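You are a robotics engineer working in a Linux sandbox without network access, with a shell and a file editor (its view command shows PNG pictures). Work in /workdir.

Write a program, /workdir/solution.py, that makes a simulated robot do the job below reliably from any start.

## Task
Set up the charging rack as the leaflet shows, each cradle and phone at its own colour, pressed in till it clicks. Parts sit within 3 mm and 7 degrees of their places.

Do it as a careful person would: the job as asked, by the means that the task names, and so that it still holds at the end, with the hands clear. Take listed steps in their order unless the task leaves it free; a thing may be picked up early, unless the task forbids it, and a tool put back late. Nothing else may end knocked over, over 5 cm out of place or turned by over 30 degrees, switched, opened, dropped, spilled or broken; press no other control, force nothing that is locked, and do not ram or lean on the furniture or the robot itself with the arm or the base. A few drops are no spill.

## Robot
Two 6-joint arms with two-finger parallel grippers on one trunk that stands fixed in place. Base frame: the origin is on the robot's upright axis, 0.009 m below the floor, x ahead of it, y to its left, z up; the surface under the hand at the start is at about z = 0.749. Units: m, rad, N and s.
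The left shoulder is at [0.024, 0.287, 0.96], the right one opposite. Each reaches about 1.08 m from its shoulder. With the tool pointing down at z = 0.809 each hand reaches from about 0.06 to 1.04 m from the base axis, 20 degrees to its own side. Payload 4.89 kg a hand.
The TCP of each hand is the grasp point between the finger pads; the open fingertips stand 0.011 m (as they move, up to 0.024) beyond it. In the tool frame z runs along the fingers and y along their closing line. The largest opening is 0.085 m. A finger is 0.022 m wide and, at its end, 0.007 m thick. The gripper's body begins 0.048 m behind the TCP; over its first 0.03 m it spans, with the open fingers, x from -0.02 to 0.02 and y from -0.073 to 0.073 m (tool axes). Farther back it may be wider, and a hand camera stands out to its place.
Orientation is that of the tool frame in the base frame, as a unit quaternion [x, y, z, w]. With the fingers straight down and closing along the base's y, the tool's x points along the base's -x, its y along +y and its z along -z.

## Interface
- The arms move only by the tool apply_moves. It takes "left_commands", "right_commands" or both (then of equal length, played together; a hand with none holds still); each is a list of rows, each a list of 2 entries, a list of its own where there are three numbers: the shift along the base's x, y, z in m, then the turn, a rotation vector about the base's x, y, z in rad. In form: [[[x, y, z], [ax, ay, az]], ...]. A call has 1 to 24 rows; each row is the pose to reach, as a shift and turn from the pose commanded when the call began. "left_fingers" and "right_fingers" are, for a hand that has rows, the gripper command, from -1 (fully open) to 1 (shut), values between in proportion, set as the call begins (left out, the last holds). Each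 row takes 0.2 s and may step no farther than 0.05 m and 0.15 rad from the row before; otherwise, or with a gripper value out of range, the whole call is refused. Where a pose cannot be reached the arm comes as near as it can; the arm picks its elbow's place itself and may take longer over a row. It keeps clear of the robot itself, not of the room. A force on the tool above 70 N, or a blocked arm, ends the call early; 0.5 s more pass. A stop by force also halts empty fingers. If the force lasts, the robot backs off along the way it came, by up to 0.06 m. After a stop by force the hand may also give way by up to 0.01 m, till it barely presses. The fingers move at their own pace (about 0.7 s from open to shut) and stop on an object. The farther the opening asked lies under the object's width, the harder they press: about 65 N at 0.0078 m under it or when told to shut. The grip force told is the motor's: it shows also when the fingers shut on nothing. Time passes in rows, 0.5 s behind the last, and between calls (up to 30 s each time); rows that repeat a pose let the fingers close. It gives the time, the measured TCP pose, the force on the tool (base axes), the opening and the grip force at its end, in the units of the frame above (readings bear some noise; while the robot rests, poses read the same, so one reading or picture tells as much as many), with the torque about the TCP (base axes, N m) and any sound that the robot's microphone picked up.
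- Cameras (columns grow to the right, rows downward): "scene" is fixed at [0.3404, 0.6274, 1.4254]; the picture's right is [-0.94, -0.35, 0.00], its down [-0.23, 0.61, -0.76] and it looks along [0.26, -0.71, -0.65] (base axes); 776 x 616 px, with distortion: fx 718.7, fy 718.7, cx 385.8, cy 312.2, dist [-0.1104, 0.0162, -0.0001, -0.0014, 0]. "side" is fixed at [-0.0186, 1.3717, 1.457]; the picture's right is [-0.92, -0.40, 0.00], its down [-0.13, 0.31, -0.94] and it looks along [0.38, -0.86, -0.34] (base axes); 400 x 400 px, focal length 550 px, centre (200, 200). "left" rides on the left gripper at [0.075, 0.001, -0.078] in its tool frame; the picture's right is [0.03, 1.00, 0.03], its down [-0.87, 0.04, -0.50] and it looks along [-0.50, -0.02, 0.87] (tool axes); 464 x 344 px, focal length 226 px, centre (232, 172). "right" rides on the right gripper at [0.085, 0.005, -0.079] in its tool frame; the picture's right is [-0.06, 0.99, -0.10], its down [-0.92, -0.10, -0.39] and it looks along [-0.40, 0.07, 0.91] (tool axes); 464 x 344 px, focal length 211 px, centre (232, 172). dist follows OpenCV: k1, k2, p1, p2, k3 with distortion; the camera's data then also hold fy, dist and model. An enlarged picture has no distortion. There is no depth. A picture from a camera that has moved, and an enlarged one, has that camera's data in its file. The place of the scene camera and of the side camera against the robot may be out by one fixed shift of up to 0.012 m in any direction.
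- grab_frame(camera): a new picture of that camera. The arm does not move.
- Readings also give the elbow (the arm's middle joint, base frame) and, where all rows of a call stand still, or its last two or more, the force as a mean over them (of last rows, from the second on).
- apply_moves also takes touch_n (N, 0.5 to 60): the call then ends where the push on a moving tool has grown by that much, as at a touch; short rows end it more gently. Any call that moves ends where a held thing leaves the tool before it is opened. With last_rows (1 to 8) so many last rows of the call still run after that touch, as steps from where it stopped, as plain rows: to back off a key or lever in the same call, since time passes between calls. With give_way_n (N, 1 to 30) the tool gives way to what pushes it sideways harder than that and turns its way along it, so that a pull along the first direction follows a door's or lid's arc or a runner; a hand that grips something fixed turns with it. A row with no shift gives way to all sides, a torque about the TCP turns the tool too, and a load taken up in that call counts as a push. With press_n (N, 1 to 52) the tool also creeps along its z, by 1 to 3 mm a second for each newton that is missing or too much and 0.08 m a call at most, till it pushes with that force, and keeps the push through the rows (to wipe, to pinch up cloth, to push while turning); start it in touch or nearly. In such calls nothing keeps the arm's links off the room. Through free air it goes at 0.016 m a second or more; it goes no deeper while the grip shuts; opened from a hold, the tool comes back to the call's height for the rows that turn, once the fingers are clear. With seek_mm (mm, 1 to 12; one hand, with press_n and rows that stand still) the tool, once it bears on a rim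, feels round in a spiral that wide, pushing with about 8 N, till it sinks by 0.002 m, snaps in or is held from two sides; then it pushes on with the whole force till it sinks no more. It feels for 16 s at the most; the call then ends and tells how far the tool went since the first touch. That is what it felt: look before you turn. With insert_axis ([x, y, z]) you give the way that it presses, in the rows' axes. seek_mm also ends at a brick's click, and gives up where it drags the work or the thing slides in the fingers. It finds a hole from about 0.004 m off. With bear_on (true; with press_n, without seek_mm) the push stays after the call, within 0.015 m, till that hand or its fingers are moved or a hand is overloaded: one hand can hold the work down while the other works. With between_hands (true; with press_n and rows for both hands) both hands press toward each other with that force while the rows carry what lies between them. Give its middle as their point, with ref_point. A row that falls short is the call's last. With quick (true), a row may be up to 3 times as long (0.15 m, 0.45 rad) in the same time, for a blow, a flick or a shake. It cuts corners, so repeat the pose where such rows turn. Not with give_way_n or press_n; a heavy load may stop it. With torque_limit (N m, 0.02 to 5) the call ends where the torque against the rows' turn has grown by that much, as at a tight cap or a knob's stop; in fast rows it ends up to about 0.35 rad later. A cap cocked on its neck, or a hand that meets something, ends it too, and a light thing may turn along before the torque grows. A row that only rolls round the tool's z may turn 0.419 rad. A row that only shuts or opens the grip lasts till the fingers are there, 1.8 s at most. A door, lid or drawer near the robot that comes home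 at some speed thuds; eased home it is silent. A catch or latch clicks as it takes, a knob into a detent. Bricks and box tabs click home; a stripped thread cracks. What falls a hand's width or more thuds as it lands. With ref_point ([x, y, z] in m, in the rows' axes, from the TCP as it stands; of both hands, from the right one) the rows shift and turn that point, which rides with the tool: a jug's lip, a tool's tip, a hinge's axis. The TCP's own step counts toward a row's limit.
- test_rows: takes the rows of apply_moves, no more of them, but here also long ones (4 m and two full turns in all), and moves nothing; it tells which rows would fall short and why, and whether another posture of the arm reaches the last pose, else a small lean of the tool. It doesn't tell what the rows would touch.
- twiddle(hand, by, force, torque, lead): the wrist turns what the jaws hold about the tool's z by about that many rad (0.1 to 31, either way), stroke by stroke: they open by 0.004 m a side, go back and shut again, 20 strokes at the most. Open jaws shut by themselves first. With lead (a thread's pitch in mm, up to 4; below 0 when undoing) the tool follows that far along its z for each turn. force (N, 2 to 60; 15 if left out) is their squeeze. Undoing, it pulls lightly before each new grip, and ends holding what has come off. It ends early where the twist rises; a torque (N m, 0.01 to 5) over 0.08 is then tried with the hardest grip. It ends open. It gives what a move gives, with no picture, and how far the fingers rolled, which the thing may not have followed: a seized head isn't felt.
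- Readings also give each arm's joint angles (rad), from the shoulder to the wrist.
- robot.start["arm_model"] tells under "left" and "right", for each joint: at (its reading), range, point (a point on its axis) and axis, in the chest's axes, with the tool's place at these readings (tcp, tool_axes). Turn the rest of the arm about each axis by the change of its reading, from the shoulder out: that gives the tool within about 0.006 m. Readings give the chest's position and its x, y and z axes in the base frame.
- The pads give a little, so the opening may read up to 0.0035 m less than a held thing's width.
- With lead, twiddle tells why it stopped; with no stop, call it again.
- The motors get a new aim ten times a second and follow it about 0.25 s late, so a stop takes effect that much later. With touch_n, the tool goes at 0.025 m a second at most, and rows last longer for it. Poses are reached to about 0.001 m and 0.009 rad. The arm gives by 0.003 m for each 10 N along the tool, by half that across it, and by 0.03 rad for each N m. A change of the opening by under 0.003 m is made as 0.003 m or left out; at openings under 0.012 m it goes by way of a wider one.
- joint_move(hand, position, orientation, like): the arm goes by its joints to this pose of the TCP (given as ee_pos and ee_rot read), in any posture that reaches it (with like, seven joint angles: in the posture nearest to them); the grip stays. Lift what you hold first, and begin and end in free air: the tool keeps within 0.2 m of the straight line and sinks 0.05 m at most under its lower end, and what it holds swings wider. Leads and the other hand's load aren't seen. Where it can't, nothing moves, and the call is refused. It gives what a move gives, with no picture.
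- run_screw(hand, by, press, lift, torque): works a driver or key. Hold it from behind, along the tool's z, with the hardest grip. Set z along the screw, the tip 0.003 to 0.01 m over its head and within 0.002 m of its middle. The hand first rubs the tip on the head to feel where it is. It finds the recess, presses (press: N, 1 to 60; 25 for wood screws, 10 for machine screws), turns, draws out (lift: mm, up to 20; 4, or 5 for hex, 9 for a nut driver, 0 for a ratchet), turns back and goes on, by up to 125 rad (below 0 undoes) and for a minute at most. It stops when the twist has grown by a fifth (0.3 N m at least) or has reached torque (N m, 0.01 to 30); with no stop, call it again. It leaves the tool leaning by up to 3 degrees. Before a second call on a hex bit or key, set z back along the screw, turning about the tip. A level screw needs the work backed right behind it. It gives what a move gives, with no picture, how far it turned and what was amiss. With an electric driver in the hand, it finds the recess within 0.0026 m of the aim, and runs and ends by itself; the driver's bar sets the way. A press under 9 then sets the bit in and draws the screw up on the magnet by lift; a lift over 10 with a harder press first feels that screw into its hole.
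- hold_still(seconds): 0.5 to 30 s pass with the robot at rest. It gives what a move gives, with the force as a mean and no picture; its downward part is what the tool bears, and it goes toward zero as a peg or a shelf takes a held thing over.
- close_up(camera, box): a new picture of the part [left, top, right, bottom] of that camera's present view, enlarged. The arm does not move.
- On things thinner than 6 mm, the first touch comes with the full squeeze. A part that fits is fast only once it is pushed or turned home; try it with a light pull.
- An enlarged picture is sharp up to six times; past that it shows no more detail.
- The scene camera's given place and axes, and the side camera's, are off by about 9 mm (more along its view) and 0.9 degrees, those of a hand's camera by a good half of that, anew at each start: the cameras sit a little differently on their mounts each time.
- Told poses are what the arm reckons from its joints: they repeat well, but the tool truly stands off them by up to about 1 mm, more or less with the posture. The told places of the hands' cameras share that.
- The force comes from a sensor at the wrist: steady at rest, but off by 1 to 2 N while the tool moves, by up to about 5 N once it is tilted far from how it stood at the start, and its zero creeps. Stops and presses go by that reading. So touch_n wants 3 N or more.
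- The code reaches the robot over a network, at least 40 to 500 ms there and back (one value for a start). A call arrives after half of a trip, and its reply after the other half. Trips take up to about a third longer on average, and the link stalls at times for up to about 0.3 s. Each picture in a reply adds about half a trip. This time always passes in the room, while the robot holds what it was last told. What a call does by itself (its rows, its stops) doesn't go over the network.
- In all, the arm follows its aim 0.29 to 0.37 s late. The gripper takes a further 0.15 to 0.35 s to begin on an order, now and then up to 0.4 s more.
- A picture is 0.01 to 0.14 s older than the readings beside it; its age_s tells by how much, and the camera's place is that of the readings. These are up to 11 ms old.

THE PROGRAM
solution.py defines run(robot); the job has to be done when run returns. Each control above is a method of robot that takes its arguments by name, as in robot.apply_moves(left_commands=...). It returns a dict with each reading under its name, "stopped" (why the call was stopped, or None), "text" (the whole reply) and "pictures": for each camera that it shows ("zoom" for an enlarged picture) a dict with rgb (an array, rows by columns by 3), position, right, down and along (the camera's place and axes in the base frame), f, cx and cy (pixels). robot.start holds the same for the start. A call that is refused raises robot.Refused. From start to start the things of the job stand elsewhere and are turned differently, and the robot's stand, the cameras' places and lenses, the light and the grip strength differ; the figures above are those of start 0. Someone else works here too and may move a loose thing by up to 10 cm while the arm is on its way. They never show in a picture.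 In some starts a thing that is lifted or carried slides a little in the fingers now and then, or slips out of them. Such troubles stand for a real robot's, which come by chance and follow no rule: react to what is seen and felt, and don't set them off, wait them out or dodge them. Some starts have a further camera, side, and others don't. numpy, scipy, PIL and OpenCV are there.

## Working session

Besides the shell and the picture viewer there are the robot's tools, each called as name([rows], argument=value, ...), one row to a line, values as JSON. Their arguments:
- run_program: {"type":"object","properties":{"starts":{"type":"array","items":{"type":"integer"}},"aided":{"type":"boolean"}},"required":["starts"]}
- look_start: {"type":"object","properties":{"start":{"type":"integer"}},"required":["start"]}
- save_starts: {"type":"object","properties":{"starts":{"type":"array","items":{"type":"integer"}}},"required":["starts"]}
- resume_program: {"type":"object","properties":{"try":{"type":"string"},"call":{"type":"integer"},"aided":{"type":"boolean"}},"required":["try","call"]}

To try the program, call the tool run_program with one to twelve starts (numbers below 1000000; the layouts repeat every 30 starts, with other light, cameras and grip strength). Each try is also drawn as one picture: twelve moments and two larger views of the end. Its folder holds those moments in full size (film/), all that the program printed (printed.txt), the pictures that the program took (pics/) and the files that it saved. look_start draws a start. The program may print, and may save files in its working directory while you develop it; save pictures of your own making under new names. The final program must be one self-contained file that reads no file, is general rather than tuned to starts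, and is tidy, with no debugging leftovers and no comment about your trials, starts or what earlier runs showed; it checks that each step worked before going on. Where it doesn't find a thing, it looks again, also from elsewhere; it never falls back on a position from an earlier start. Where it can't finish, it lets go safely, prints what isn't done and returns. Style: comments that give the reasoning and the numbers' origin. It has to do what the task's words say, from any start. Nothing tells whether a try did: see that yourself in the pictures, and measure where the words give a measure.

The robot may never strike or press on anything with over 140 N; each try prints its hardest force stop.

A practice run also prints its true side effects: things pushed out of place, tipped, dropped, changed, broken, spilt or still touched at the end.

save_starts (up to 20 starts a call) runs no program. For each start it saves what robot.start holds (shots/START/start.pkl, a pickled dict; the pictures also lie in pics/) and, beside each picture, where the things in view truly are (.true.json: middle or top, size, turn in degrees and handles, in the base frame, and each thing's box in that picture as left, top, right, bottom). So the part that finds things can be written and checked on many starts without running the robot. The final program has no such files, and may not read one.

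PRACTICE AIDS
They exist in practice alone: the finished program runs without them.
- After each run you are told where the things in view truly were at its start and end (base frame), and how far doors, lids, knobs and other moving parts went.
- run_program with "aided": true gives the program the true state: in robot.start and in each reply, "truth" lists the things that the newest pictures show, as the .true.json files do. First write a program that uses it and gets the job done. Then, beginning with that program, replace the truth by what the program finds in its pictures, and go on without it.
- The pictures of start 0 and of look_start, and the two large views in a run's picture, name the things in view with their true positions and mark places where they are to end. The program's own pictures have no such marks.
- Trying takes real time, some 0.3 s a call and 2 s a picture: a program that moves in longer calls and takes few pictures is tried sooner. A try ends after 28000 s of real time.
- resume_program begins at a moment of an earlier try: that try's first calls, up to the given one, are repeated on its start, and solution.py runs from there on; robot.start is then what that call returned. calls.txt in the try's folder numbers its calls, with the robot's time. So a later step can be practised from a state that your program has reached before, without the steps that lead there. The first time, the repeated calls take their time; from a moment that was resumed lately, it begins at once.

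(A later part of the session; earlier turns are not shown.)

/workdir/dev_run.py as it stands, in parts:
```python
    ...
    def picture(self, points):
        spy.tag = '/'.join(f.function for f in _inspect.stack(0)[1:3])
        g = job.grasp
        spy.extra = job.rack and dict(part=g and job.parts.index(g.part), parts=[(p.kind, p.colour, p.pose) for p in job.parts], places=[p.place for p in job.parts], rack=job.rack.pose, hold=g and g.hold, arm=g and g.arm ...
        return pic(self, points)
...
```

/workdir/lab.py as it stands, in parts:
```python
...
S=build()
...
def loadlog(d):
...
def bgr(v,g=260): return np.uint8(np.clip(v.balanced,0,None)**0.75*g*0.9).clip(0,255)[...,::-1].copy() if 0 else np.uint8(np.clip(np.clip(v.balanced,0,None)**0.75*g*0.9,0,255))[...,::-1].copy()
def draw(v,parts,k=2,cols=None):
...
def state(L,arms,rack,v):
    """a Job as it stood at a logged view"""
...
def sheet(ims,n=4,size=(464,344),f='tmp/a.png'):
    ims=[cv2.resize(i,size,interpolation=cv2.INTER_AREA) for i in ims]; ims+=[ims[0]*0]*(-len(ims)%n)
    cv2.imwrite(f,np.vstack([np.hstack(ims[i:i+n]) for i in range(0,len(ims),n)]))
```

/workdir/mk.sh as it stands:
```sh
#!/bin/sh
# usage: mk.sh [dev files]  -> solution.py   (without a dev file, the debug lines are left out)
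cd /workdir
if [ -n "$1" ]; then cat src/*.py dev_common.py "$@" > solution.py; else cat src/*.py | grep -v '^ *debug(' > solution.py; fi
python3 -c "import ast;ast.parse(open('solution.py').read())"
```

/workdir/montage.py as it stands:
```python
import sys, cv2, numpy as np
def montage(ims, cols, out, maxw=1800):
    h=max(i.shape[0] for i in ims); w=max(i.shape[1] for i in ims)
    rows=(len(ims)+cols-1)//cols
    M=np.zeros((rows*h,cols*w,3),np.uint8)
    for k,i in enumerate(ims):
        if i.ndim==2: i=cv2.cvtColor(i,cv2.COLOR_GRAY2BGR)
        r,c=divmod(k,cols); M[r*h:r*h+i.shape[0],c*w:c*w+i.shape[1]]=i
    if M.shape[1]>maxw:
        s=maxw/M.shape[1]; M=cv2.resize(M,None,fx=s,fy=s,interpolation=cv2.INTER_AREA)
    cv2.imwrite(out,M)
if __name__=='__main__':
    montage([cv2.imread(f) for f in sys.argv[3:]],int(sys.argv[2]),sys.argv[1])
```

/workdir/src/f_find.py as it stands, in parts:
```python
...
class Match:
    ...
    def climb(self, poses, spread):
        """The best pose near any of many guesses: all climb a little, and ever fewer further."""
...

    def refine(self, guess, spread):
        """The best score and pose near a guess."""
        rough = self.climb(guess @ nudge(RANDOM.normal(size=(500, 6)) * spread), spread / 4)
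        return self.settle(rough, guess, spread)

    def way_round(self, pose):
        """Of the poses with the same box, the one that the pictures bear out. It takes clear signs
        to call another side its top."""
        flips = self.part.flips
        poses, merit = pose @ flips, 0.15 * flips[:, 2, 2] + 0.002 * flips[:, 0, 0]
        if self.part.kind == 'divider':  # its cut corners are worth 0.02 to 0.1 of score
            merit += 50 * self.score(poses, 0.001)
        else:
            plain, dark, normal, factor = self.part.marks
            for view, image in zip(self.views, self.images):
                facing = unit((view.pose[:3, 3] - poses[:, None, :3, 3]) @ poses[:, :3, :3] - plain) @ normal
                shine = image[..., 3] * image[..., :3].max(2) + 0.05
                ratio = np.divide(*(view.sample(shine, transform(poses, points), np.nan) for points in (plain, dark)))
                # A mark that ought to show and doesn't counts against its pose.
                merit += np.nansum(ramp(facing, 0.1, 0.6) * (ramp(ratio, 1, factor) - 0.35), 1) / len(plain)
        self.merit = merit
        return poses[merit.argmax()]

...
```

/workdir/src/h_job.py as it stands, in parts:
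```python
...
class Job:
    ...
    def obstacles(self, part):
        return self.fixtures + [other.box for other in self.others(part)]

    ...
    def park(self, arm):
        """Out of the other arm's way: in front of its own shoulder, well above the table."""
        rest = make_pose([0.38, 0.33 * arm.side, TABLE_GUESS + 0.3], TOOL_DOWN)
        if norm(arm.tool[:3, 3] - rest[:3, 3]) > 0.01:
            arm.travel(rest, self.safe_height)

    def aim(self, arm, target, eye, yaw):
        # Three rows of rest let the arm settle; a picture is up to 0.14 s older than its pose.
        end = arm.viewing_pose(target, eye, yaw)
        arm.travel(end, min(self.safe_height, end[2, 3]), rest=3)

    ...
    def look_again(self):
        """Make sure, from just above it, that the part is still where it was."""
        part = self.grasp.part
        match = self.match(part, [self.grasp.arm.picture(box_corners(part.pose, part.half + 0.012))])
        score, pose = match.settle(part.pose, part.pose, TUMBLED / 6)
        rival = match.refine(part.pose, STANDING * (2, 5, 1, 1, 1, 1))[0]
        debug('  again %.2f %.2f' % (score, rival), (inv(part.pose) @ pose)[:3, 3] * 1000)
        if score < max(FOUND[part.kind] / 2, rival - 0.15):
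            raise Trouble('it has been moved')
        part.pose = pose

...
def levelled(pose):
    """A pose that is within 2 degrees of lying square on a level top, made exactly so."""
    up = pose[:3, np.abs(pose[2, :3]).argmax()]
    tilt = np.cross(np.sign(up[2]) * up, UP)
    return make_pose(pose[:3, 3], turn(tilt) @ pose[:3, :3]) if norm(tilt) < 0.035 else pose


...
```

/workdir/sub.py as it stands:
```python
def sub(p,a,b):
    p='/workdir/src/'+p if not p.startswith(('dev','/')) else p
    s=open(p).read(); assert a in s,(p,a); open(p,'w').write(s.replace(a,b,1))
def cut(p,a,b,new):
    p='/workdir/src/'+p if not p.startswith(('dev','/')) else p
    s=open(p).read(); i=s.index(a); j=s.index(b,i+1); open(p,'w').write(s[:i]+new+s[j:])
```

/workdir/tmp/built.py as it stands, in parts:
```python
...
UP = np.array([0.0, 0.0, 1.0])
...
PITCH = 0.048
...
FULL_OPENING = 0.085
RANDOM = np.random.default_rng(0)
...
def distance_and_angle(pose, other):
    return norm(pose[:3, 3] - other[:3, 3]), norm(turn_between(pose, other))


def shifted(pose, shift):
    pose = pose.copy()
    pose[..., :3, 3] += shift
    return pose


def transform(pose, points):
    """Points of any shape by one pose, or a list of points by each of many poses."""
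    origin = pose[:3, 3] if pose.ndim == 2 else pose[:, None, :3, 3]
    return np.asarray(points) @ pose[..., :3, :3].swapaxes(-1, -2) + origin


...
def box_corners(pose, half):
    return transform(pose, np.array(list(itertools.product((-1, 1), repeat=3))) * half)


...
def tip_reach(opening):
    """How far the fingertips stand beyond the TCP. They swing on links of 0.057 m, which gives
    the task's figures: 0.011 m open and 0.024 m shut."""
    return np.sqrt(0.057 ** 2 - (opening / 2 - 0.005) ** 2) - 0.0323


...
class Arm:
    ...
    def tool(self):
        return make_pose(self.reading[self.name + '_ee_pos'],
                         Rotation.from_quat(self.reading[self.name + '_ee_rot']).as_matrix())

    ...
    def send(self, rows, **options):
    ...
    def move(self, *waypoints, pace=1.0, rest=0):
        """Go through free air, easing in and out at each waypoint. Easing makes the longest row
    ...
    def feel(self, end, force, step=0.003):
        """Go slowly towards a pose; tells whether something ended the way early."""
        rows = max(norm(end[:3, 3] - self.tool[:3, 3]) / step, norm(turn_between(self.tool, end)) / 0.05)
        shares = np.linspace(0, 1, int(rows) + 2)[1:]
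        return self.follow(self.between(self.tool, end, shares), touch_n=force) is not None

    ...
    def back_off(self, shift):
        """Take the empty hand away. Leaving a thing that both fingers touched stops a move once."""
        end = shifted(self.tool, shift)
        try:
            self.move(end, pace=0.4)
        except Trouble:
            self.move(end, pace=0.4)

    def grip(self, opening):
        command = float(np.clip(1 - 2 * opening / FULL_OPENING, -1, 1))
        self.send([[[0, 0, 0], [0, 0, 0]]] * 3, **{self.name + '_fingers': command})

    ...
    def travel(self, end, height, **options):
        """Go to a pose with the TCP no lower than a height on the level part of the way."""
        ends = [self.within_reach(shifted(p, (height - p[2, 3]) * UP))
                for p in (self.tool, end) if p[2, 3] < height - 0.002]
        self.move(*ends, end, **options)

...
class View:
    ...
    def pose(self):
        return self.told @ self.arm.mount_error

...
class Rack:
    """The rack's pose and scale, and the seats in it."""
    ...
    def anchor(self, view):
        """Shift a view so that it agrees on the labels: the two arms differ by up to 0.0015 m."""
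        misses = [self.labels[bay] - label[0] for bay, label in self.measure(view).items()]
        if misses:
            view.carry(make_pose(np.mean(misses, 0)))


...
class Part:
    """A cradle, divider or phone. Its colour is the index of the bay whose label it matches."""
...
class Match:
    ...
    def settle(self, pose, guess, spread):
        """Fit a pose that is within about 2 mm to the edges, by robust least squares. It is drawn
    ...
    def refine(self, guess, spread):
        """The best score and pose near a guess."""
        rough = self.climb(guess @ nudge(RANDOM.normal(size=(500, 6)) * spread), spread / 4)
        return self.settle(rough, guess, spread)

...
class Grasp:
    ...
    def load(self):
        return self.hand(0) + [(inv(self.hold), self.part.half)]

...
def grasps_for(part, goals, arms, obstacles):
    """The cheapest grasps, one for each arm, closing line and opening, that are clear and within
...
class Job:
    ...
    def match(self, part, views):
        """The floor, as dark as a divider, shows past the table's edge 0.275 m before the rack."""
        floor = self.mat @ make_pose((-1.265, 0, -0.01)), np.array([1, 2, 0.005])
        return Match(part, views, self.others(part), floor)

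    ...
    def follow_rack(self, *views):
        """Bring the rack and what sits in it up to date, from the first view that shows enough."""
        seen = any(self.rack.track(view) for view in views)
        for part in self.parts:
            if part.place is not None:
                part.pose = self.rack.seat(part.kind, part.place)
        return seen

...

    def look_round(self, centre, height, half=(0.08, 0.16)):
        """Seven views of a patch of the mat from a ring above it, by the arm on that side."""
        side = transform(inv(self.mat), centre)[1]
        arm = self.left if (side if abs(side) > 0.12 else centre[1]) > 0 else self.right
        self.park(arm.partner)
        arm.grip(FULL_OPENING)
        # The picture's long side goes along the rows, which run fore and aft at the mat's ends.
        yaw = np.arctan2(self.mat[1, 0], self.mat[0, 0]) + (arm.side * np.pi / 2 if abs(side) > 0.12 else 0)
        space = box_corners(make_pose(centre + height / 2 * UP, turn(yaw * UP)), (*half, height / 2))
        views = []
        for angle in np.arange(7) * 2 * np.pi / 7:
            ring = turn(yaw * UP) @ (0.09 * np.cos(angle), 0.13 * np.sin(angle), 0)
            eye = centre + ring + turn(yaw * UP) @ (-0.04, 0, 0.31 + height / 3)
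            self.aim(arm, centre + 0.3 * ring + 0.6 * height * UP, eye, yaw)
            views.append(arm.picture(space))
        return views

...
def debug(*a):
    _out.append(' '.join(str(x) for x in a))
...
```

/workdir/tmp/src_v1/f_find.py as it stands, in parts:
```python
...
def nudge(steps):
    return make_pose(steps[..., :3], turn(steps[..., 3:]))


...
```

```bash
cd /workdir && cat > b.sh <<'E'
#!/bin/sh
python3 brief.py -a "$@" | grep -v '^$' | grep -v 'a[01] ag.../... h... pr-\?[012]\.[0-9]!\? P[0-9]*!\?\( to-\?... P[0-9]*!\)\?\( STOP.*thing lef\)\?$' | sed 's/the held thing left the tool//; s/stopped in row//g; s/ re:.\.[3-9][0-9]//g; s/TROUBLE induced://; s/TROUBLE/T:/g; s/the fingers did not get round it/NOGRIP/; s/ real \([0-9]*\).*/ real \1/' | cut -c1-${W:-200}
E
chmod +x b.sh; ./b.sh runs/015_start{62,65,74}; ./b.sh runs/015_start{66,67,69,73} | grep -v ' pr[5-8]'
```

```text
== runs/015_start62
 165 c1 r c-0.4 a0 ag.93/.93 h.79 pr4.2 P11 to0.5 P39!
 233 c2 r c-0.1 a0 ag.85/.85 INDUCED 8 17   se:c.80
 527 d l c-0.3 a0 ag.62/.63 STOP 554.2  7 (left hand): the held thing left T:  7 (left hand): the held thing left th re:d.18 re:d.14 se:d.39
 590 d l c-0.3 a0 ag.59/.59 STOP 614.1  8 (left hand): the held thing left HEARD 614.1 thud T:  8 (left hand): the held thing left th re:d.21 se:d.50
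 649 d l c-0.3 a0 ag.61/.61 h.64 pr7.2 h.51 FLIPPED T: it is held the wrong way se:d.50
 774 d l c-0.3 a0 ag.21/.15 T: NOGRIP re:d.14 se:d.40
 884 d l c0.6 a0 ag.08/.15 T: it has been moved se:d.28
 935 d l c-0.3 a0 ag.54/.53 T: NOGRIP se:d.37
 996 d l c0.0 a2 HANDOVER ag.32/.35 T: NOGRIP se:d.33
1053 d l c0.1 a0 HANDOVER ag.32/.34 T: NOGRIP re:d.29 se:d.37
1116 d l c0.1 a0 HANDOVER ag.35/.35 T: NOGRIP se:d.36
1179 d l c0.1 a0 HANDOVER ag.32/.29 T: NOGRIP se:d.35
1244 d l c0.1 a0 HANDOVER ag.19/.34 T: it has been moved
1276 d l c0.3 a2 HANDOVER ag.32/.34 T: NOGRIP se:d.35 se:d.32
1330 d l c0.0 a2 HANDOVER ag.27/.43 T: it has been moved se:d.33
1382 d l c0.0 a2 HANDOVER ag.09/.38 T: it has been moved
1407 d l c3.0 a2 HANDOVER ag.57/.56 INDUCED 6 49   se:d.48 se:d.45
1467 d l c2.5 a2 HANDOVER ag.65/.63 h.69 STOP 1557.4  12 (right hand): the held thing l HEARD 1557.4 thud T:  12 (right hand): the held thing left  se:d.51
1589 d l c4.3 a2 HANDOVER ag.73/.75 STOP 1606.8  1 (left hand): the held thing lef T: NOGRIP se:d.55
1644 d l c4.0 a2 HANDOVER ag.74/.79 STOP 1658.6  3 (left hand): the held thing lef T: NOGRIP
1672 d l c3.4 a1 HANDOVER ag.52/.50 h.72 h.48 pr-1.2 P0
1913 p4 r c-0.3 a0 ag.85/.87 INDUCED 1 34   Traceback (most recent call last): File "solution.py", line 1608, in run try: job.work() ~~~~~~~~^^ File "solution.py", line 1527, in work raise Trouble('to
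== runs/015_start65
 151 c1 r c-0.1 a0 ag.96/.96 INDUCED 2 9   se:c.73
 420 d l c-0.1 a0 ag.66/.64 INDUCED 6 22 HEARD 445.4 thud   re:d.11 se:d.38 se:d.40
 621 d l c1.3 a0 ag.04/.49 T: it has been moved se:d.33
 718 d l c2.7 a1 HANDOVER ag.57/.57 h.61 h.59 pr0.5 P10
 807 d l c3.5 a1 HANDOVER ag.41/.65 T: it has been moved se:d.59
 860 d l c3.4 a1 HANDOVER ag.77/.77 h.73 T: the hands cannot pass it on se:d.48
 955 d l c-0.5 a0 ag.76/.76 h.75 pr-0.2 P11
1050 d l c0.4 a0 ag.53/.59 h.77 pr7.3 h.72 pr-0.5 P8
1153 d l c0.4 a0 ag.53/.53 h.76 pr-0.2 P9
1247 d l c0.4 a0 ag.53/.55 h.76 pr0.3 P14
1344 d l c0.4 a0 ag.54/.58 h.77 pr-0.4 P10
1402 d l c0.8 a0 ag.59/.66 h.66 pr0.2 P10
1532 d l c0.4 a0 ag.54/.57 h.75 pr-0.1 P9
1590 d l c0.8 a0 ag.59/.65 h.63 pr-0.7 P8
1650 d l c-0.4 a0 ag.53/.61 h.34 pr7.8 h.34 pr1.2 P12
1766 d l c0.4 a0 ag.53/.57 h.76 pr-0.1 P14
1824 d l c-0.4 a0 ag.53/.65 STOP 1842.6  5 (left hand): the held thing lef T:  5 (left hand): the held thing left th se:d.50
1951 d l c0.4 a0 ag.51/.59 h.76 pr7.8 h.72 pr0.6 P11
1994 d l c0.9 a0 HANDOVER ag.53/.65 h.57 FLIPPED h.40 h.44 pr0.1 P10
2208 d l c0.4 a0 ag.53/.54 h.73 pr0.3 P13
2302 d l c0.4 a0 ag.53/.58 h.75 pr6.3 h.69 pr-0.1 P11
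2406 d l c-0.1 a0 ag.59/.64 h.59 pr0.0 P12
2502 d l c0.4 a0 ag.55/.63 h.75 pr-0.3 P11
2561 d l c0.8 a0 ag.59/.65 h.69 pr0.0 P11
2655 d l c0.4 a0 ag.53/.55 h.77 pr-0.0 P8
2749 d l c0.4 a0 ag.54/.57 h.75 pr0.5 P9
2807 d l c0.9 a0 ag.59/.68 h.70 pr0.3 P9
2866 d l c0.9 a0 ag.59/.59 h.72 pr0.6 P12
2997 d l c0.4 a0 ag.53/.57 h.76 pr0.0 P8
3056 d l c0.5 a0 ag.59/.65 STOP 3073.9  4 (left hand): the held thing lef T:  4 (left hand): the held thing left th se:d.36
3151 d l c0.4 a0 ag.54/.58 h.77 pr-0.1 P9
3246 d l c0.8 a0 ag.51/.67 T: it has been moved se:d.41
3294 d l c0.0 a0 ag.62/.63 h.50 FLIPPED T: it is held the wrong way se:d.48
3370 d l c-0.1 a0 ag0.13/.59 T: it has been moved se:d.47
3451 d l c1.0 a0 HANDOVER ag.50/.60 STOP 3467.3  6 (left hand): the held thing lef T:  6 (left hand): the held thing left th se:d.39
3540 d l c0.4 a0 ag.49/.48 STOP 3557.5  5 (left hand): the held thing lef T:  5 (left hand): the held thing left th se:d.35
3596 d l c6.9 a1 HANDOVER ag.00/.25 T: it has been moved re:d.28 se:d.36
3678 d l c6.5 a1 HANDOVER ag.39/.39 T: NOGRIP
3714 d r c8.5 a1 HANDOVER ag.00/.61 T: it has been moved se:d.38 se:d.31
3763 d l c-0.1 a0 ag.46/.66 T: it has been moved se:d.26
3813 d l c0.3 a0 HANDOVER ag0.03/.34 T: it has been moved se:d.33
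3862 d l c1.5 a0 HANDOVER ag.59/.60 h.25 T: the other hand did not get hold of it
3955 d l c2.9 a1 HANDOVER ag.34/.64 T: it has been moved
3982 d l c-0.1 a0 ag.83/.83 h.49 pr-3.1 P0
4017 p1 r c0.2 a0 ag.55/.57 INDUCED 8 56 HEARD 4046.4 thud   Traceback (most recent call last): File "solution.py", line 1608, in run try: job.work() ~~~~~~~~^^ File "solution.py", line 1527, in work 
== runs/015_start74
 366 c4 l c0.9 a0 ag.98/.98 INDUCED 8 12   se:c.59
 435 c4 l c2.5 a0 ag.88/.97 T: NOGRIP se:c.68
 558 c5 l c0.8 a0 ag.98/.98 h.89 pr0.7 P8 to0.1 P42! STOP 620.5  3 (left hand): the held thing left
 851 d l c-0.3 a0 ag.56/.55 INDUCED 6 22   se:d.43
 914 d l c-0.3 a0 ag.58/.53 h.68 pr-0.2 P9
 978 d l c1.6 a0 ag.64/.64 h.62 pr-0.2 P9
1041 d r c1.5 a0 ag.52/.71 T: it has been moved se:d.39
1092 d l c0.7 a0 ag.44/.41 h.54 pr1.1 P9
1167 d r c1.6 a0 ag.60/.66 h.64 pr-0.5 P8
1236 d r c1.6 a0 ag.60/.62 h.67 pr-0.1 P8
1307 d r c1.5 a0 ag.53/.63 h.66 pr-0.1 P12
1377 d l c1.6 a0 ag.57/.62 h.61 pr-0.3 P10
1439 d l c1.6 a0 ag.58/.58 h.62 pr-0.3 P10
1501 d r c1.4 a0 ag.60/.69 h.67 pr-0.4 P9
1569 d l c1.6 a0 ag.64/.65 h.60 pr-0.0 P8
1629 d r c1.6 a0 ag.60/.68 h.63 pr0.1 P12
1806 p3 l c1.4 a0 ag.90/.88 INDUCED 6 41   se:p.59
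1978 p5 r c3.8 a0 ag.93/.92 h.83 pr0.2 P12! re:d.22 re:d.22 re:d.24 re:d.20 real 1807
== runs/015_start66
 223 c2 r c-0.1 a0 ag.84/.82 INDUCED 7 11   se:c.54
 281 c2 r c0.0 a2 HANDOVER ag.61/.61 h.52 h.77 FLIPPED h.79 pr-0.2! P0!
 667 d l c-0.3 a0 ag.66/.66 INDUCED 2 25   se:d.45
 829 d l c-0.3 a0 ag.64/.66 h.70 pr-0.4 P11
 898 p1 r c0.5 a0 ag.57/.57 INDUCED 4 35 HEARD 927.7 thud   se:p.42
1116 p4 r c-0.5 a0 ag.77/.78 STOP 1134.8  5 (right hand): the held thing le T:  5 (right hand): the held thing left t se:p.70
1220 p5 r c-0.2 a0 ag.74/.75 h.72 pr0.6 P12! re:d.22 re:d.27 re:d.26 re:d.15 re:d.17 re:d.19 real 1154
== runs/015_start67
 201 c5 r c-0.4 a0 ag.99/.99 INDUCED 2 12   se:c.91
 458 d l c-0.3 a0 ag.73/.54 INDUCED 4 22   se:d.48
 694 d l c-0.3 a0 ag.61/.48 h.68 pr0.5 P16
 842 p3 r c-0.3 a0 ag.96/.96 INDUCED 6 36 STOP 860.0  5 (right hand): the held thing lef   se:p.60
 988 p5 r c-0.2 a0 ag.82/.81 STOP 1009.7  4 (right hand): the held thing le T:  4 (right hand): the held thing left t se:p.49
1043 p5 r c0.1 a0 ag.81/.79 h.72 pr1.9 P18! re:d.20 re:d.15 re:d.23 re:d.21 re:d.26 re:d.28 real 1033
== runs/015_start69
 378 c3 r c-0.4 a0 ag.99/.99 INDUCED 2 11   se:c.90
 683 d l c-0.3 a0 ag.48/.51 INDUCED 6 25   se:d.46
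 743 d l c-0.3 a0 ag.47/.51 h.72 pr0.1 P9
 903 p3 r c-0.3 a0 ag.88/.88 INDUCED 3 25 HEARD 922.9 thud   se:p.71
1049 p5 r c-0.3 a0 ag.77/.78 h.74 pr4.7 P15! re:d.19 re:d.14 re:d.26 re:d.18 re:d.19 re:d.25 real 1013
== runs/015_start73
 289 c4 r c-0.4 a0 ag.98/.98 INDUCED 6 11   se:c.85
 590 d l c1.5 a1 ag.47/.47 INDUCED 2 28   se:d.43
 689 d l c-0.3 a0 ag.65/.65 h.80 pr-0.3 P10
 846 p3 r c-0.3 a0 ag.88/.88 INDUCED 2 35   se:p.68
 988 p5 r c-0.2 a0 ag.83/.84 h.75 pr1.3 P13! re:d.14 re:d.27 re:d.29 re:d.22 re:d.27 re:d.24 real 968
```

```bash
cd /workdir && grep -A16 '^91[34]' runs/015_start74/debug.txt | grep review;  grep -A16 '^95[45]' runs/015_start65/debug.txt | grep review; cat > t24.py <<'E'
# the survey after a time, with the known parts before (yellow) and after it (magenta)
from lab import *
d=sys.argv[1]; t=float(sys.argv[2])
L,arms,views,rack=loadlog(d)
V=[v for v in views if v.tag.startswith('look_round') and v.reading['t']>t][:7]; nx=views[views.index(V[-1])+1]
for x in {str(x['centre']):x for v in V for x in v.truth}.values():
    if x['tilt']>1: print(x['name'],x['centre'],x['yaw'],x['tilt'])
ims=[]
new=[S.Part(k,c,rack.scale,p) for (k,c,p),(_,_,q) in zip(nx.extra['parts'],V[0].extra['parts']) if p is not None and (q is None or np.abs(p-q).max()>0.002)]
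for p in new: print('new',p,p.pose[:3,3],p.pose[2,:3])
for v in V[::int(sys.argv[3]) if len(sys.argv)>3 else 1]:
    parts=[S.Part(k,c,rack.scale,p) for k,c,p in v.extra['parts'] if p is not None]
    ims.append(draw(v,parts+new,1,[(0,255,255)]*len(parts)+[(255,0,255)]*len(new)))
sheet(ims)
E
python3 t24.py runs/015_start65 960 2
```

```text
  review divider 5 0.51 2.2 2.6
  review divider 1 0.48 0.8 1.0
  review divider 2 0.51 2.2 4.3
  review divider 3 0.50 1.6 4.6
  review divider 4 0.54 0.7 1.3
  review divider 0 0.56 3.6 0.7
  review divider 1 0.48 0.6 1.1
  review divider 2 0.46 2.3 2.1
  review divider 0 0.57 3.6 0.7
  review divider 5 0.52 3.4 1.4
  review divider 4 0.54 2.5 4.2
  review divider 3 0.52 0.5 1.5
new divider [ 0.877 -0.029  0.782] [-0.006  0.008  1.   ]
new divider [0.861 0.196 0.783] [-0.017  0.016  1.   ]
```

View /workdir/tmp/a.png

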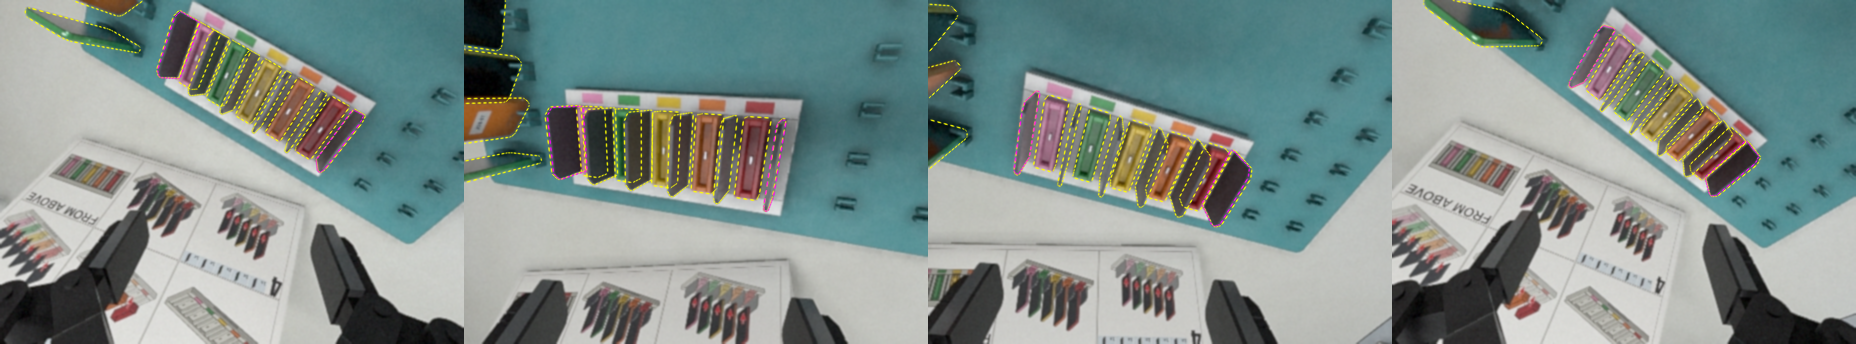

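```bash
cd /workdir && grep search runs/015_start62/debug.txt | cut -c10-90 | head -16; grep -B3 -A1 'FLIPPED' runs/015_start62/debug.txt runs/015_start65/debug.txt | grep 'merit\|held' | cut -c28-130;  python3 t24.py runs/015_start62 960 1
```

```text
cradle for bay 2 from the right 0.80 [643.1 -74.3 768.1] [ 11.5 -21.3  97. ]
divider 0.39 [588.1 243.3 760. ] [-98.4  15.7   8.4]
divider 0.50 [480.  213.4 777.2] [ -0.  -0. 100.]
divider 0.50 [554.9  58.7 778. ] [  0.  -0. 100.]
divider 0.40 [660.  216.6 762.6] [92.4 -3.5 38. ]
divider 0.28 [821.2 210.9 783.3] [-4.8 99.5 -8.8]
divider 0.37 [699.8 236.1 781.7] [-50.5   0.   86.3]
divider 0.33 [814.3 214.  786.4] [-25.6  92.3 -28.6]
divider 0.37 [700.  235.8 781.7] [-50.1  -0.1  86.5]
divider 0.36 [698.4 235.2 777.9] [50.1  0.8 86.6]
divider 0.35 [696.8 235.6 780.1] [-52.6  -7.1  84.8]
divider 0.35 [704.9 256.6 772.3] [-16.5  -4.1 -98.5]
divider 0.32 [812.5 226.6 788.2] [-22.3  96.5 -14. ]
divider 0.33 [814.3 215.2 786.2] [-23.3 -95.4  19. ]
divider 0.48 [582.3 242.8 761. ] [-96.3  17.4 -20.6]
divider 0.45 [696.3 235.  774.6] [-48.5   0.6  87.5]
  merit [2584.4 2584.  3047.1 3047.5] 
  held 0.51 [ 0.  -1.  -5.3] [ 0.2  0.1 -0.1]
  merit [2464.5 2464.1 2415.8 2416.2] FLIPPED
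  TROUBLE it is held the wrong way
  held 0.57 [ 0.  -0.  -3.9] [-0.1 -0.  -0. ]
  merit [3109.6 3109.2 2685.6 2686. ] FLIPPED
  held 0.40 [ 0.1 -0.8  0.5] [ 0.  0. -0.]
  held 0.50 [ -0.3  -0.5 -10.3] [0.2 0.1 0. ]
  merit [2407.4 2407.  2318.2 2318.6] FLIPPED
  TROUBLE it is held the wrong way
grey divider [0.588, 0.243, 0.759] -78.0 84
grey divider [0.661, 0.216, 0.761] -168.0 70
grey divider [0.696, 0.235, 0.774] -168.0 29
grey divider [0.706, 0.256, 0.777] -168.0 7
new divider [0.7   0.236 0.782] [-0.505  0.     0.863]
```

View /workdir/tmp/a.png

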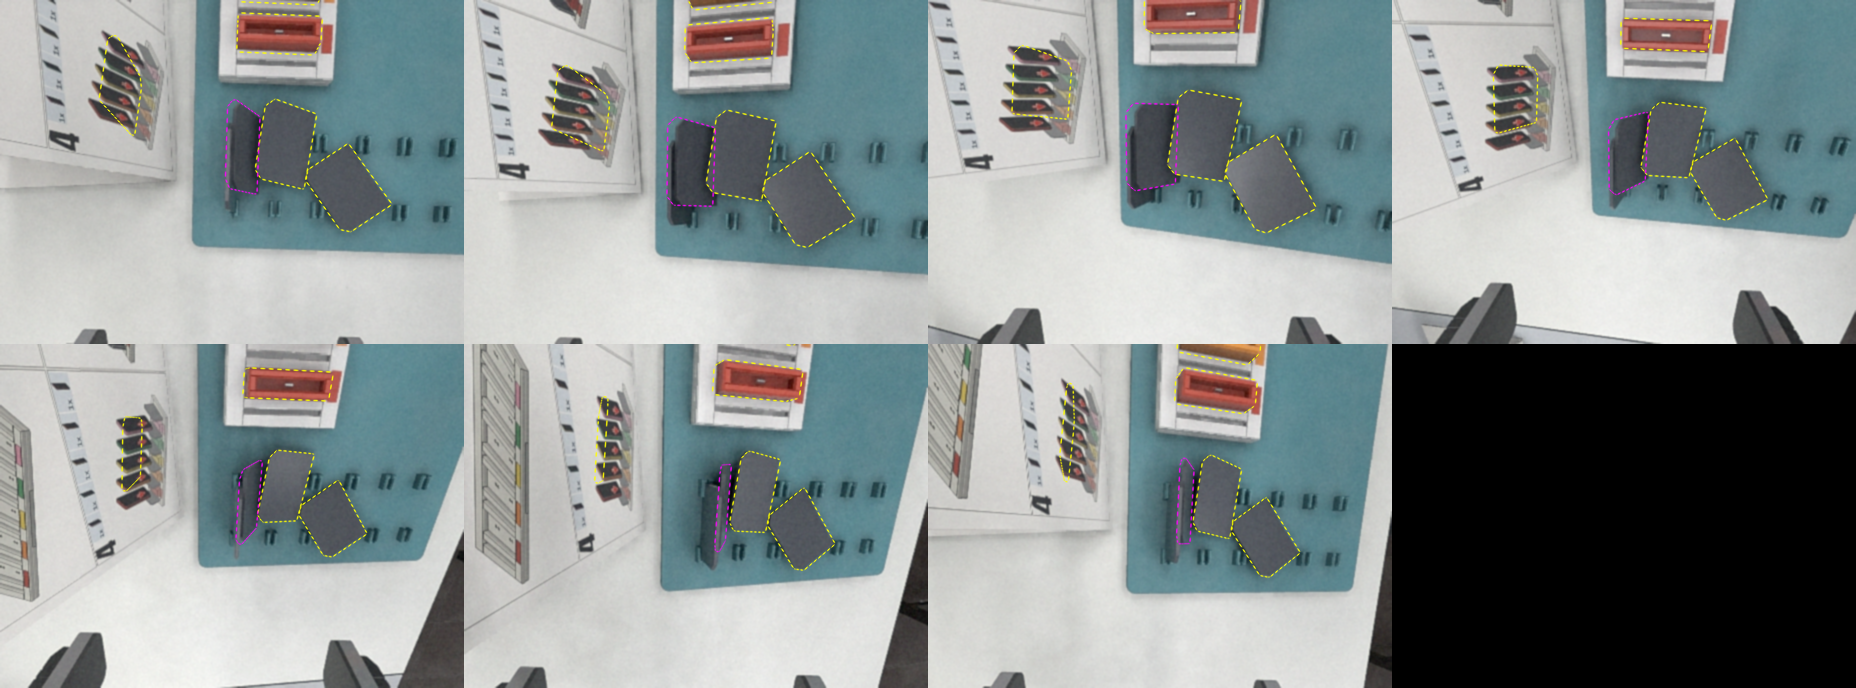

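```bash
cd /workdir && cat > t31.py <<'E'
# held fits that jumped by more than 2.5 mm: settle-from-guess against refine, with the truth
from lab import *
np.set_printoptions(precision=1,suppress=True,linewidth=250)
inv=np.linalg.inv
def job(d):
    L,arms,views,rack=loadlog(d); out=[]
    for i,v in enumerate(views):
        if v.tag!='watch/insert': continue
        j=state(L,arms,rack,v); g=j.grasp; p=g.part; o=views[i+1]
        if p.kind!='divider' or S.distance_and_angle(j.rack.pose,j.mat)[1]>1: continue
        j.follow_rack(o,v); j.rack.anchor(o); j.rack.anchor(v); p.pose=guess=g.arm.tool@inv(g.hold); m=j.match(p,[v,o])
        c=[t['centre'] for t in v.truth+o.truth if 'div' in t['name'] and np.linalg.norm(t['centre']-guess[:3,3])<0.02]
        if not c: continue
        a,pa=m.settle(guess,guess,g.spread); b,pb=m.refine(guess,g.spread); I=inv(guess)
        out.append((d[-2:],v.reading['t'],a,b,(I@pa)[1:3,3]*1000,(I@pb)[1:3,3]*1000,S.transform(I,c[0])[1:]*1000))
        if np.linalg.norm(out[-1][5]-out[-1][6])>3:
            q=S.Part(p.kind,None,p.scale,pb); p.pose=pa; cv2.imwrite('tmp/h_%s_%d.png'%(d[-2:],v.reading['t']),np.hstack([cv2.resize(draw(w,[p,q],1,[(0,255,255),(255,0,255)]),(464,344)) for w in (v,o)]))
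    return out
if __name__=='__main__':
    cv2.setNumThreads(1)
    from multiprocessing import Pool
    with Pool(2) as P: R=sum(P.map(job,sorted(sum((glob.glob(g) for g in sys.argv[1:]),[]))),[])
    print(len(R))
    for r in R:
        if max(np.linalg.norm(r[5]-r[6]),np.linalg.norm(r[4]-r[6]))>2.6: print(r[0],r[1],'%.2f %.2f'%r[2:4],*r[4:])
E
export OMP_NUM_THREADS=1; rm -f tmp/h_*; python3 t31.py 'runs/015*' 'runs/014*49' 'runs/014*42'; python3 -c "
import cv2,glob,numpy as np
f=sorted(glob.glob('tmp/h_*'))[:4]; print(f); I=[cv2.imread(x) for x in f]; I+=[I[0]*0]*(len(I)%2); cv2.imwrite('tmp/a.png',np.vstack([np.hstack(I[k:k+2]) for k in range(0,len(I),2)]))"
```

```text
135
49 395.1 0.27 0.49 [0.4 1.9] [ 0.4 -5.6] [-0.3 -5.9]
49 403.3 0.53 0.53 [ 1.4 -3.3] [ 1.4 -3.3] [ 0.5 -0.6]
62 688.0 0.54 0.48 [-1.  -0.4] [-1.  -5.2] [-1.1 -0.2]
65 1485.0 0.32 0.37 [1.7 0.6] [ 1.3 -2.3] [ 1.5 -3.6]
65 1674.5 0.33 0.33 [2.1 0.4] [2.4 0.5] [ 2.5 -2.5]
65 2829.8 0.48 0.70 [-0.8  0.6] [-0.8  4.9] [-0.5  4.4]
65 2948.8 0.48 0.74 [-0.6  0.4] [-0.4  4.6] [-0.3  3.9]
65 3319.7 0.49 0.51 [-0.8  1.5] [-0.4 -9.9] [-0.9  1.4]
65 3441.8 0.47 0.48 [-0.4  3.2] [ -0.8 -10. ] [-0.7  2.4]
65 3669.8 0.46 0.50 [1.2 2.9] [  0.9 -10.3] [1.2 1.7]
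65 4008.5 0.48 0.49 [0.2 0.1] [ 0.4 -9. ] [-0.1  0.1]
76 677.4 0.38 0.53 [-1.5  0.2] [-1.1 -5.9] [-1. -6.]
76 935.1 0.32 0.47 [0.1 1.1] [ 0.1 -5.4] [ 0.  -4.7]
['tmp/h_62_688.png', 'tmp/h_65_1674.png', 'tmp/h_65_3319.png', 'tmp/h_65_3441.png']
```

View /workdir/tmp/a.png

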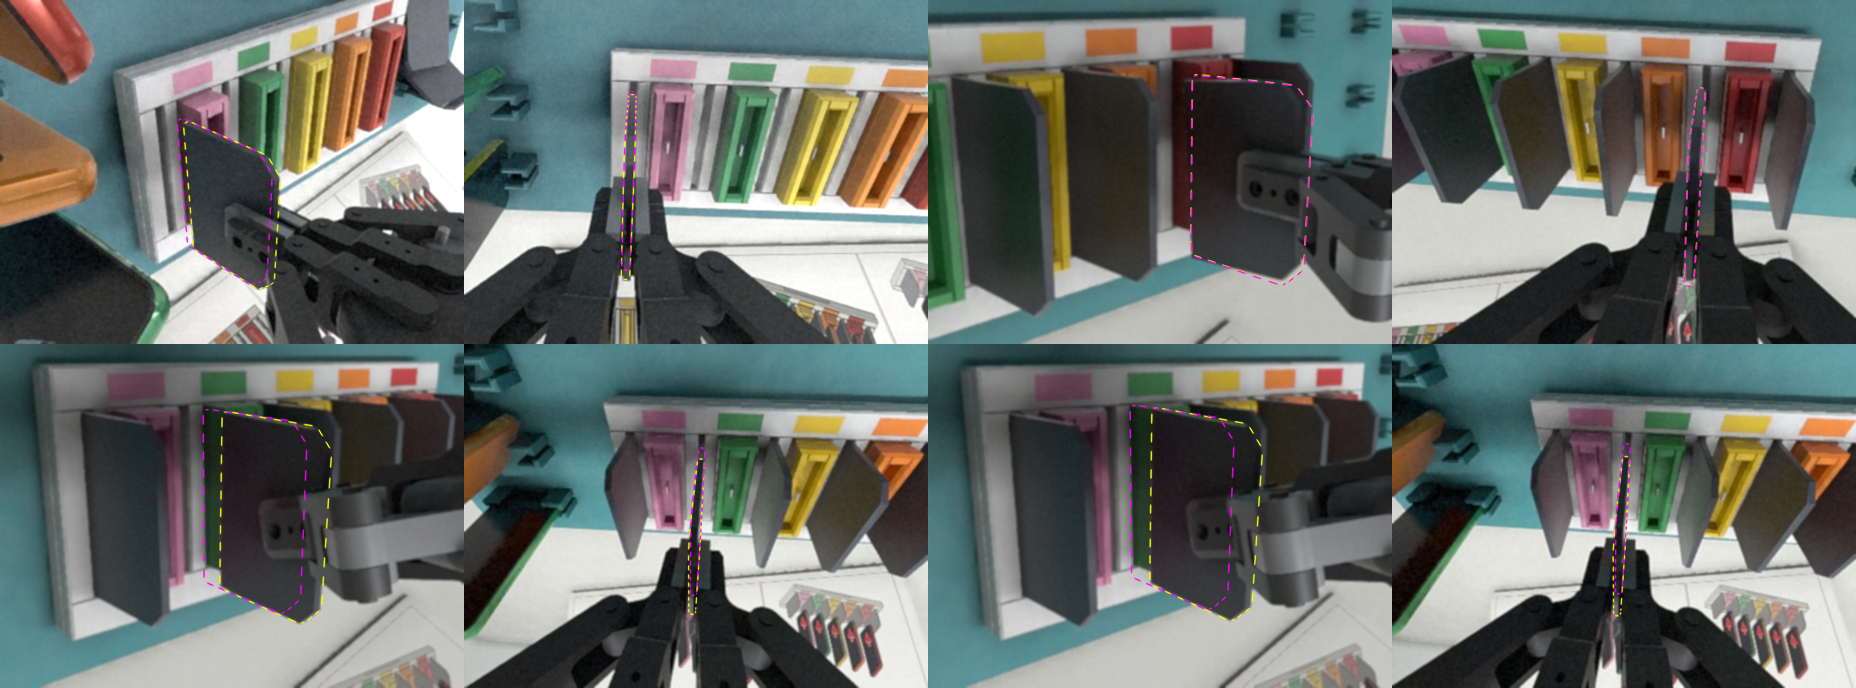

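```bash
cd /workdir && python3 - <<'E'
from sub import *
cut('f_find.py','    def refine','    def way_round','''    def refine(self, guess, spread):
        """The best score and pose near a guess. A shadow's edge can be worth 0.04 more than the
        true one beside it, so it takes twice that to leave the edges nearest to the guess."""
        rough = self.climb(guess @ nudge(RANDOM.normal(size=(500, 6)) * spread), spread / 4)
        near, far = self.settle(guess, guess, spread), self.settle(rough, guess, spread)
        jump = distance_and_angle(near[1], far[1])[0] > 0.003
        return far if far[0] > near[0] + 0.08 * jump else near

''')
sub('h_job.py','rival - 0.15)','rival - 0.15 * (1 + part.troubles))')
sub('f_find.py','merit += 50 * self.score','merit += 8 * self.score')
E
cat > mkresume.py <<'E'
# usage: mkresume.py run:time ...  -> dev_state.py with the job's state at the first look_again after each time; prints the call to resume at
import pickle,sys,base64,zlib,numpy as np
states=[]
for a in sys.argv[1:]:
    d,t=a.split(':'); L=pickle.load(open('runs/'+d+'/log.pkl','rb')); t=float(t)
    e=[e for e in L['log'] if e['reading']['t']>t][0]
    k=max(i for i,(n,kw,r) in enumerate(L['calls']) if n=='apply_moves' and r['t']<=t+0.01); r=L['calls'][k][2]
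    st={x:L['start'][x] for x in ('arm_model','chest position','left_ee_pos','left_ee_rot','right_ee_pos','right_ee_rot')}
    st['pictures']={c:{**L['start']['pictures'][c],'rgb':0*L['start']['pictures'][c]['rgb']} for c in ('left','right')}
    states.append(dict(start=st,extra=e['extra'],err=L['err'],rack=L['rack'],colours=L['colours'],key=np.r_[r['left_ee_pos'],r['right_ee_pos']])); print(d,'call',k+1,r['t'])
open('dev_state.py','w').write('import base64,zlib\nSTATES=pickle.loads(zlib.decompress(base64.b64decode(%r)))\n'%base64.b64encode(zlib.compress(pickle.dumps(states)))+'''
class Resumed(Job):
    def __init__(self, spy):
        now = spy.start; s = min(STATES, key=lambda s: norm(s['key'] - np.r_[now['left_ee_pos'], now['right_ee_pos']])); e = s['extra']
        spy.start = {**now, **s['start']}; super().__init__(spy)
        for a in (self.left, self.right): a.reading = now; a.mount_error = s['err'][a.name]; a.white, a.hues = s['colours'][a.name]
        self.mat, scale = s['rack']; self.rack = Rack(np.eye(4), PITCH * scale); self.rack.pose = e['rack']
        self.parts = [Part(k, c, scale, p) for k, c, p in e['parts']]
        for p, x in zip(self.parts, e['places']): p.place = x; p.latched = x is not None and p.kind != 'divider'; p.last_seen = e['centre']
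    def prepare(self): pass
    def take_stock(self): pass
_run = run
def run(robot): _run(robot, MAKE)
MAKE = Resumed
''')
E
cat > dev_flat.py <<'E'
class Flat(Resumed):
    def work(self):
        arm = self.left; part = [p for p in self.parts if p.kind == 'divider' and abs(p.pose[2, 0]) > 0.9][0]; spy = self.spy
        def truth():
            arm.picture(box_corners(part.pose, part.half + 0.02))
            t = min(spy.truth, key=lambda t: norm(t['centre'] - part.pose[:3, 3])); return t
        def note(s): debug('   %s w%.1f z%.1f tip%.1f' % (s, arm.opening * 1000, arm.tool[2, 3] * 1000, (arm.tool[2, 3] - tip_reach(arm.opening) - self.mat[2, 3]) * 1000), arm.force, arm.reading['left_finger_force'])
        for squeeze, mode in ((0.003, 'steps'), (0.009, 'steps'), (0.003, 'once'), (0.006, 'press')):
            g = min(grasps_for(part, [], [arm], self.obstacles(part)), key=lambda g: g.cost); w = g.width; self.grasp = g
            debug(mode, squeeze, 'width %.1f' % (w * 1000), g.axis)
            tool = part.pose @ g.hold; arm.grip(w + 0.006); arm.travel(shifted(tool, 0.02 * UP), self.safe_height * (mode == 'steps' and squeeze < 0.004), rest=2)
            part.pose = levelled(self.match(part, [arm.picture(box_corners(part.pose, part.half + 0.02))]).refine(part.pose, np.array([1e-4, .004, .004, .1, .001, .001]))[1])
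            tool = part.pose @ g.hold; arm.move(shifted(tool, 0.012 * UP)); note('above')
            arm.feel(shifted(tool, -0.005 * UP), 3, step=0.002); note('touch')
            if mode == 'steps':
                for o in np.arange(w + 0.003, w - squeeze - 0.001, -0.003): arm.grip(o); note('ask %.1f' % (o * 1000))
            elif mode == 'once': arm.grip(w - squeeze); note('once')
            else: arm.send([[[0, 0, 0], [0, 0, 0]]] * 5, left_fingers=1 - 2 * (w - squeeze) / FULL_OPENING, press_n=2); note('press')
            low = arm.tool; arm.move(shifted(low, 0.03 * UP), pace=0.5, rest=3); note('up'); t = truth(); debug('   ', t['centre'], t['tilt'])
            if squeeze > 0.008:
                self.aim(self.right, arm.tool[:3, 3] - 0.02 * UP, arm.tool[:3, 3] + 0.2 * arm.tool[:3, 0] * np.sign(-arm.tool[1, 0]) + (0, -0.1, 0.15), 0)
                self.right.picture(box_corners(shifted(arm.tool, -0.02 * UP), 0.035)); self.park(self.right)
            arm.feel(shifted(low, -0.003 * UP), 3); arm.grip(w + 0.008); arm.back_off(0.02 * UP); t = truth(); debug('   ', t['centre'], t['tilt']); part.pose[:2, 3] = t['centre'][:2]
MAKE = Flat
E
grep '^90[78]' runs/015_start71/debug.txt | cut -c1-30; python3 mkresume.py 015_start71:908.5 && ./mk.sh dev_run.py dev_state.py dev_flat.py; sed -n '438,442p' runs/015_start71/calls.txt | cut -c1-80
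```

```text
908.5 divider left cost 3.6 ax
015_start71 call 440 908.5
438 904.8 s apply_moves
439 907.1 s apply_moves
440 908.5 s apply_moves
441 912.3 s apply_moves
442 914.5 s apply_moves
```

resume_program(try="015_start71", call=440, aided=true)

```text
start 71: the program ran to its end; ended at 1014 s after 61 calls; force stops 0; side effects: none; picture: runs/016_start71/film.png
truly, at the start (base frame, m): grey divider middle [0.357, 0.192, 0.768], turned -170.0 degrees; grey divider middle [0.397, 0.211, 0.768], turned -126.0 degrees; grey divider middle [0.442, 0.208, 0.768], turned -170.0 degrees; grey divider middle [0.485, 0.216, 0.768], turned -122.0 degrees; grey divider middle [0.528, 0.223, 0.768], turned -170.0 degrees; grey divider middle [0.575, 0.235, 0.768], turned 52.0 degrees; red cradle middle [0.41, -0.072, 0.751], turned 114.0 degrees; red phone middle [0.654, -0.195, 0.802], turned -84.0 degrees; orange cradle middle [0.424, -0.016, 0.751], turned 123.0 degrees; orange phone middle [0.593, -0.205, 0.802], turned -170.0 degrees; yellow cradle middle [0.413, 0.024, 0.751], turned 118.0 degrees; yellow phone middle [0.44, -0.233, 0.802], turned 53.0 degrees; green cradle middle [0.403, 0.112, 0.751], turned 103.0 degrees; green phone middle [0.536, -0.213, 0.802], turned -117.0 degrees; pink cradle middle [0.433, -0.131, 0.751], turned -28.0 degrees; pink phone middle [0.491, -0.224, 0.802], turned -170.0 degrees
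truly, at the end (base frame, m): grey divider middle [0.577, -0.012, 0.779], turned -80.0 degrees; grey divider middle [0.42, 0.081, 0.742], turned 159.0 degrees; grey divider middle [0.568, 0.033, 0.779], turned -80.0 degrees; grey divider middle [0.593, -0.101, 0.779], turned -80.0 degrees; grey divider middle [0.561, 0.077, 0.779], turned -80.0 degrees; grey divider middle [0.585, -0.056, 0.779], turned 100.0 degrees; red cradle middle [0.557, 0.1, 0.762], turned 101.0 degrees; red phone middle [0.654, -0.195, 0.802], turned -84.0 degrees; orange cradle middle [0.565, 0.055, 0.762], turned 100.0 degrees; orange phone middle [0.594, -0.205, 0.802], turned -169.0 degrees; yellow cradle middle [0.573, 0.011, 0.762], turned -80.0 degrees; yellow phone middle [0.441, -0.234, 0.802], turned 53.0 degrees; green cradle middle [0.581, -0.034, 0.762], turned 100.0 degrees; green phone middle [0.536, -0.213, 0.802], turned -117.0 degrees; pink cradle middle [0.589, -0.078, 0.762], turned -80.0 degrees; pink phone middle [0.492, -0.224, 0.802], turned -169.0 degrees
undone ['divider', 'phone for bay 1 from the right', 'phone for bay 2 from the right', 'phone for bay 3 from the right', 'phone for bay 4 from the right', 'phone for bay 5 from the right'] t 1013.8
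VERDICT 16 [('grey divider', np.float64(143.2), 59, 90), ('red phone', np.float64(310.8), -4, 0), ('orange phone', np.float64(262.4), -89, 0), ('yellow phone', np.float64(278.4), 133, 0), ('green phone', np.float64(185.8), -37, 0), ('pink phone', np.float64(176.2), -89, 0)]
```

```bash
cd /workdir && cat runs/016_start71/debug.txt | cut -c1-100; python3 - <<'E'
from lab import *
L,arms,views,rack=loadlog('runs/016_start71')
v=[v for v in views if v.arm.name=='right'][0]; i=views.index(v); sheet([bgr(v),bgr(views[i-1])],2)
E
```

```text
steps 0.003 width 56.4 2
   above w62.3 z773.7 tip15.3 [-0.3  0.6  1.5] 0.1
   touch w62.3 z758.2 tip-0.2 [-0.7 -0.1  1.8] 0.1
   ask 59.4 w59.6 z758.8 tip-0.2 [0.  0.3 2.9] 0.1
   ask 56.4 w56.4 z759.6 tip-0.2 [-1.8  1.   6.4] 4.7
   ask 53.4 w56.4 z759.7 tip-0.1 [-0.6  0.7  4.4] 18.1
   up w56.4 z788.2 tip28.4 [0.1 0.3 0.5] 17.9
    [0.42, 0.082, 0.77] 90
    [0.42, 0.081, 0.742] 90
steps 0.009 width 56.4 2
   above w61.6 z773.8 tip15.3 [-0.2  1.   1.5] 0.1
   touch w61.6 z758.4 tip-0.1 [-0.1  0.3  2. ] 0.1
   ask 59.4 w58.9 z759.1 tip-0.1 [-0.4  0.4  3.2] 0.5
   ask 56.4 w56.4 z759.5 tip-0.3 [-1.1  1.1  6. ] 4.2
   ask 53.4 w56.4 z759.6 tip-0.2 [-0.8  0.6  4.6] 17.5
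   ask 50.4 w56.4 z759.6 tip-0.2 [-1.2  2.1  6. ] 40.0
   ask 47.4 w56.4 z759.7 tip-0.1 [-1.5  1.2  6.1] 70.3
   up w56.4 z788.1 tip28.3 [-0.1  0.1  0.4] 71.0
    [0.42, 0.082, 0.77] 90
    [0.42, 0.081, 0.742] 90
once 0.003 width 56.4 2
   above w62.1 z773.7 tip15.3 [-0.3  0.3  0.7] 0.1
   touch w62.1 z758.5 tip0.1 [-0.1  0.6  1.9] 0.3
   once w56.4 z759.8 tip0.0 [-1.7  1.9  5.8] 19.6
   up w56.4 z788.0 tip28.2 [-0.9  0.3 -0.2] 19.3
    [0.42, 0.081, 0.77] 90
    [0.42, 0.081, 0.742] 90
press 0.006 width 56.4 2
   above w61.6 z773.9 tip15.4 [-0.4  0.5  1.1] 0.1
   touch w61.6 z758.3 tip-0.2 [-0.2  0.2  1.8] 0.1
   press w56.4 z759.9 tip0.1 [-1.1  0.8  3.6] 43.3
   up w56.4 z789.2 tip29.4 [-0.5  0.3  0. ] 42.7
    [0.42, 0.081, 0.771] 90
    [0.42, 0.081, 0.742] 90
real 102.59355449676514
```

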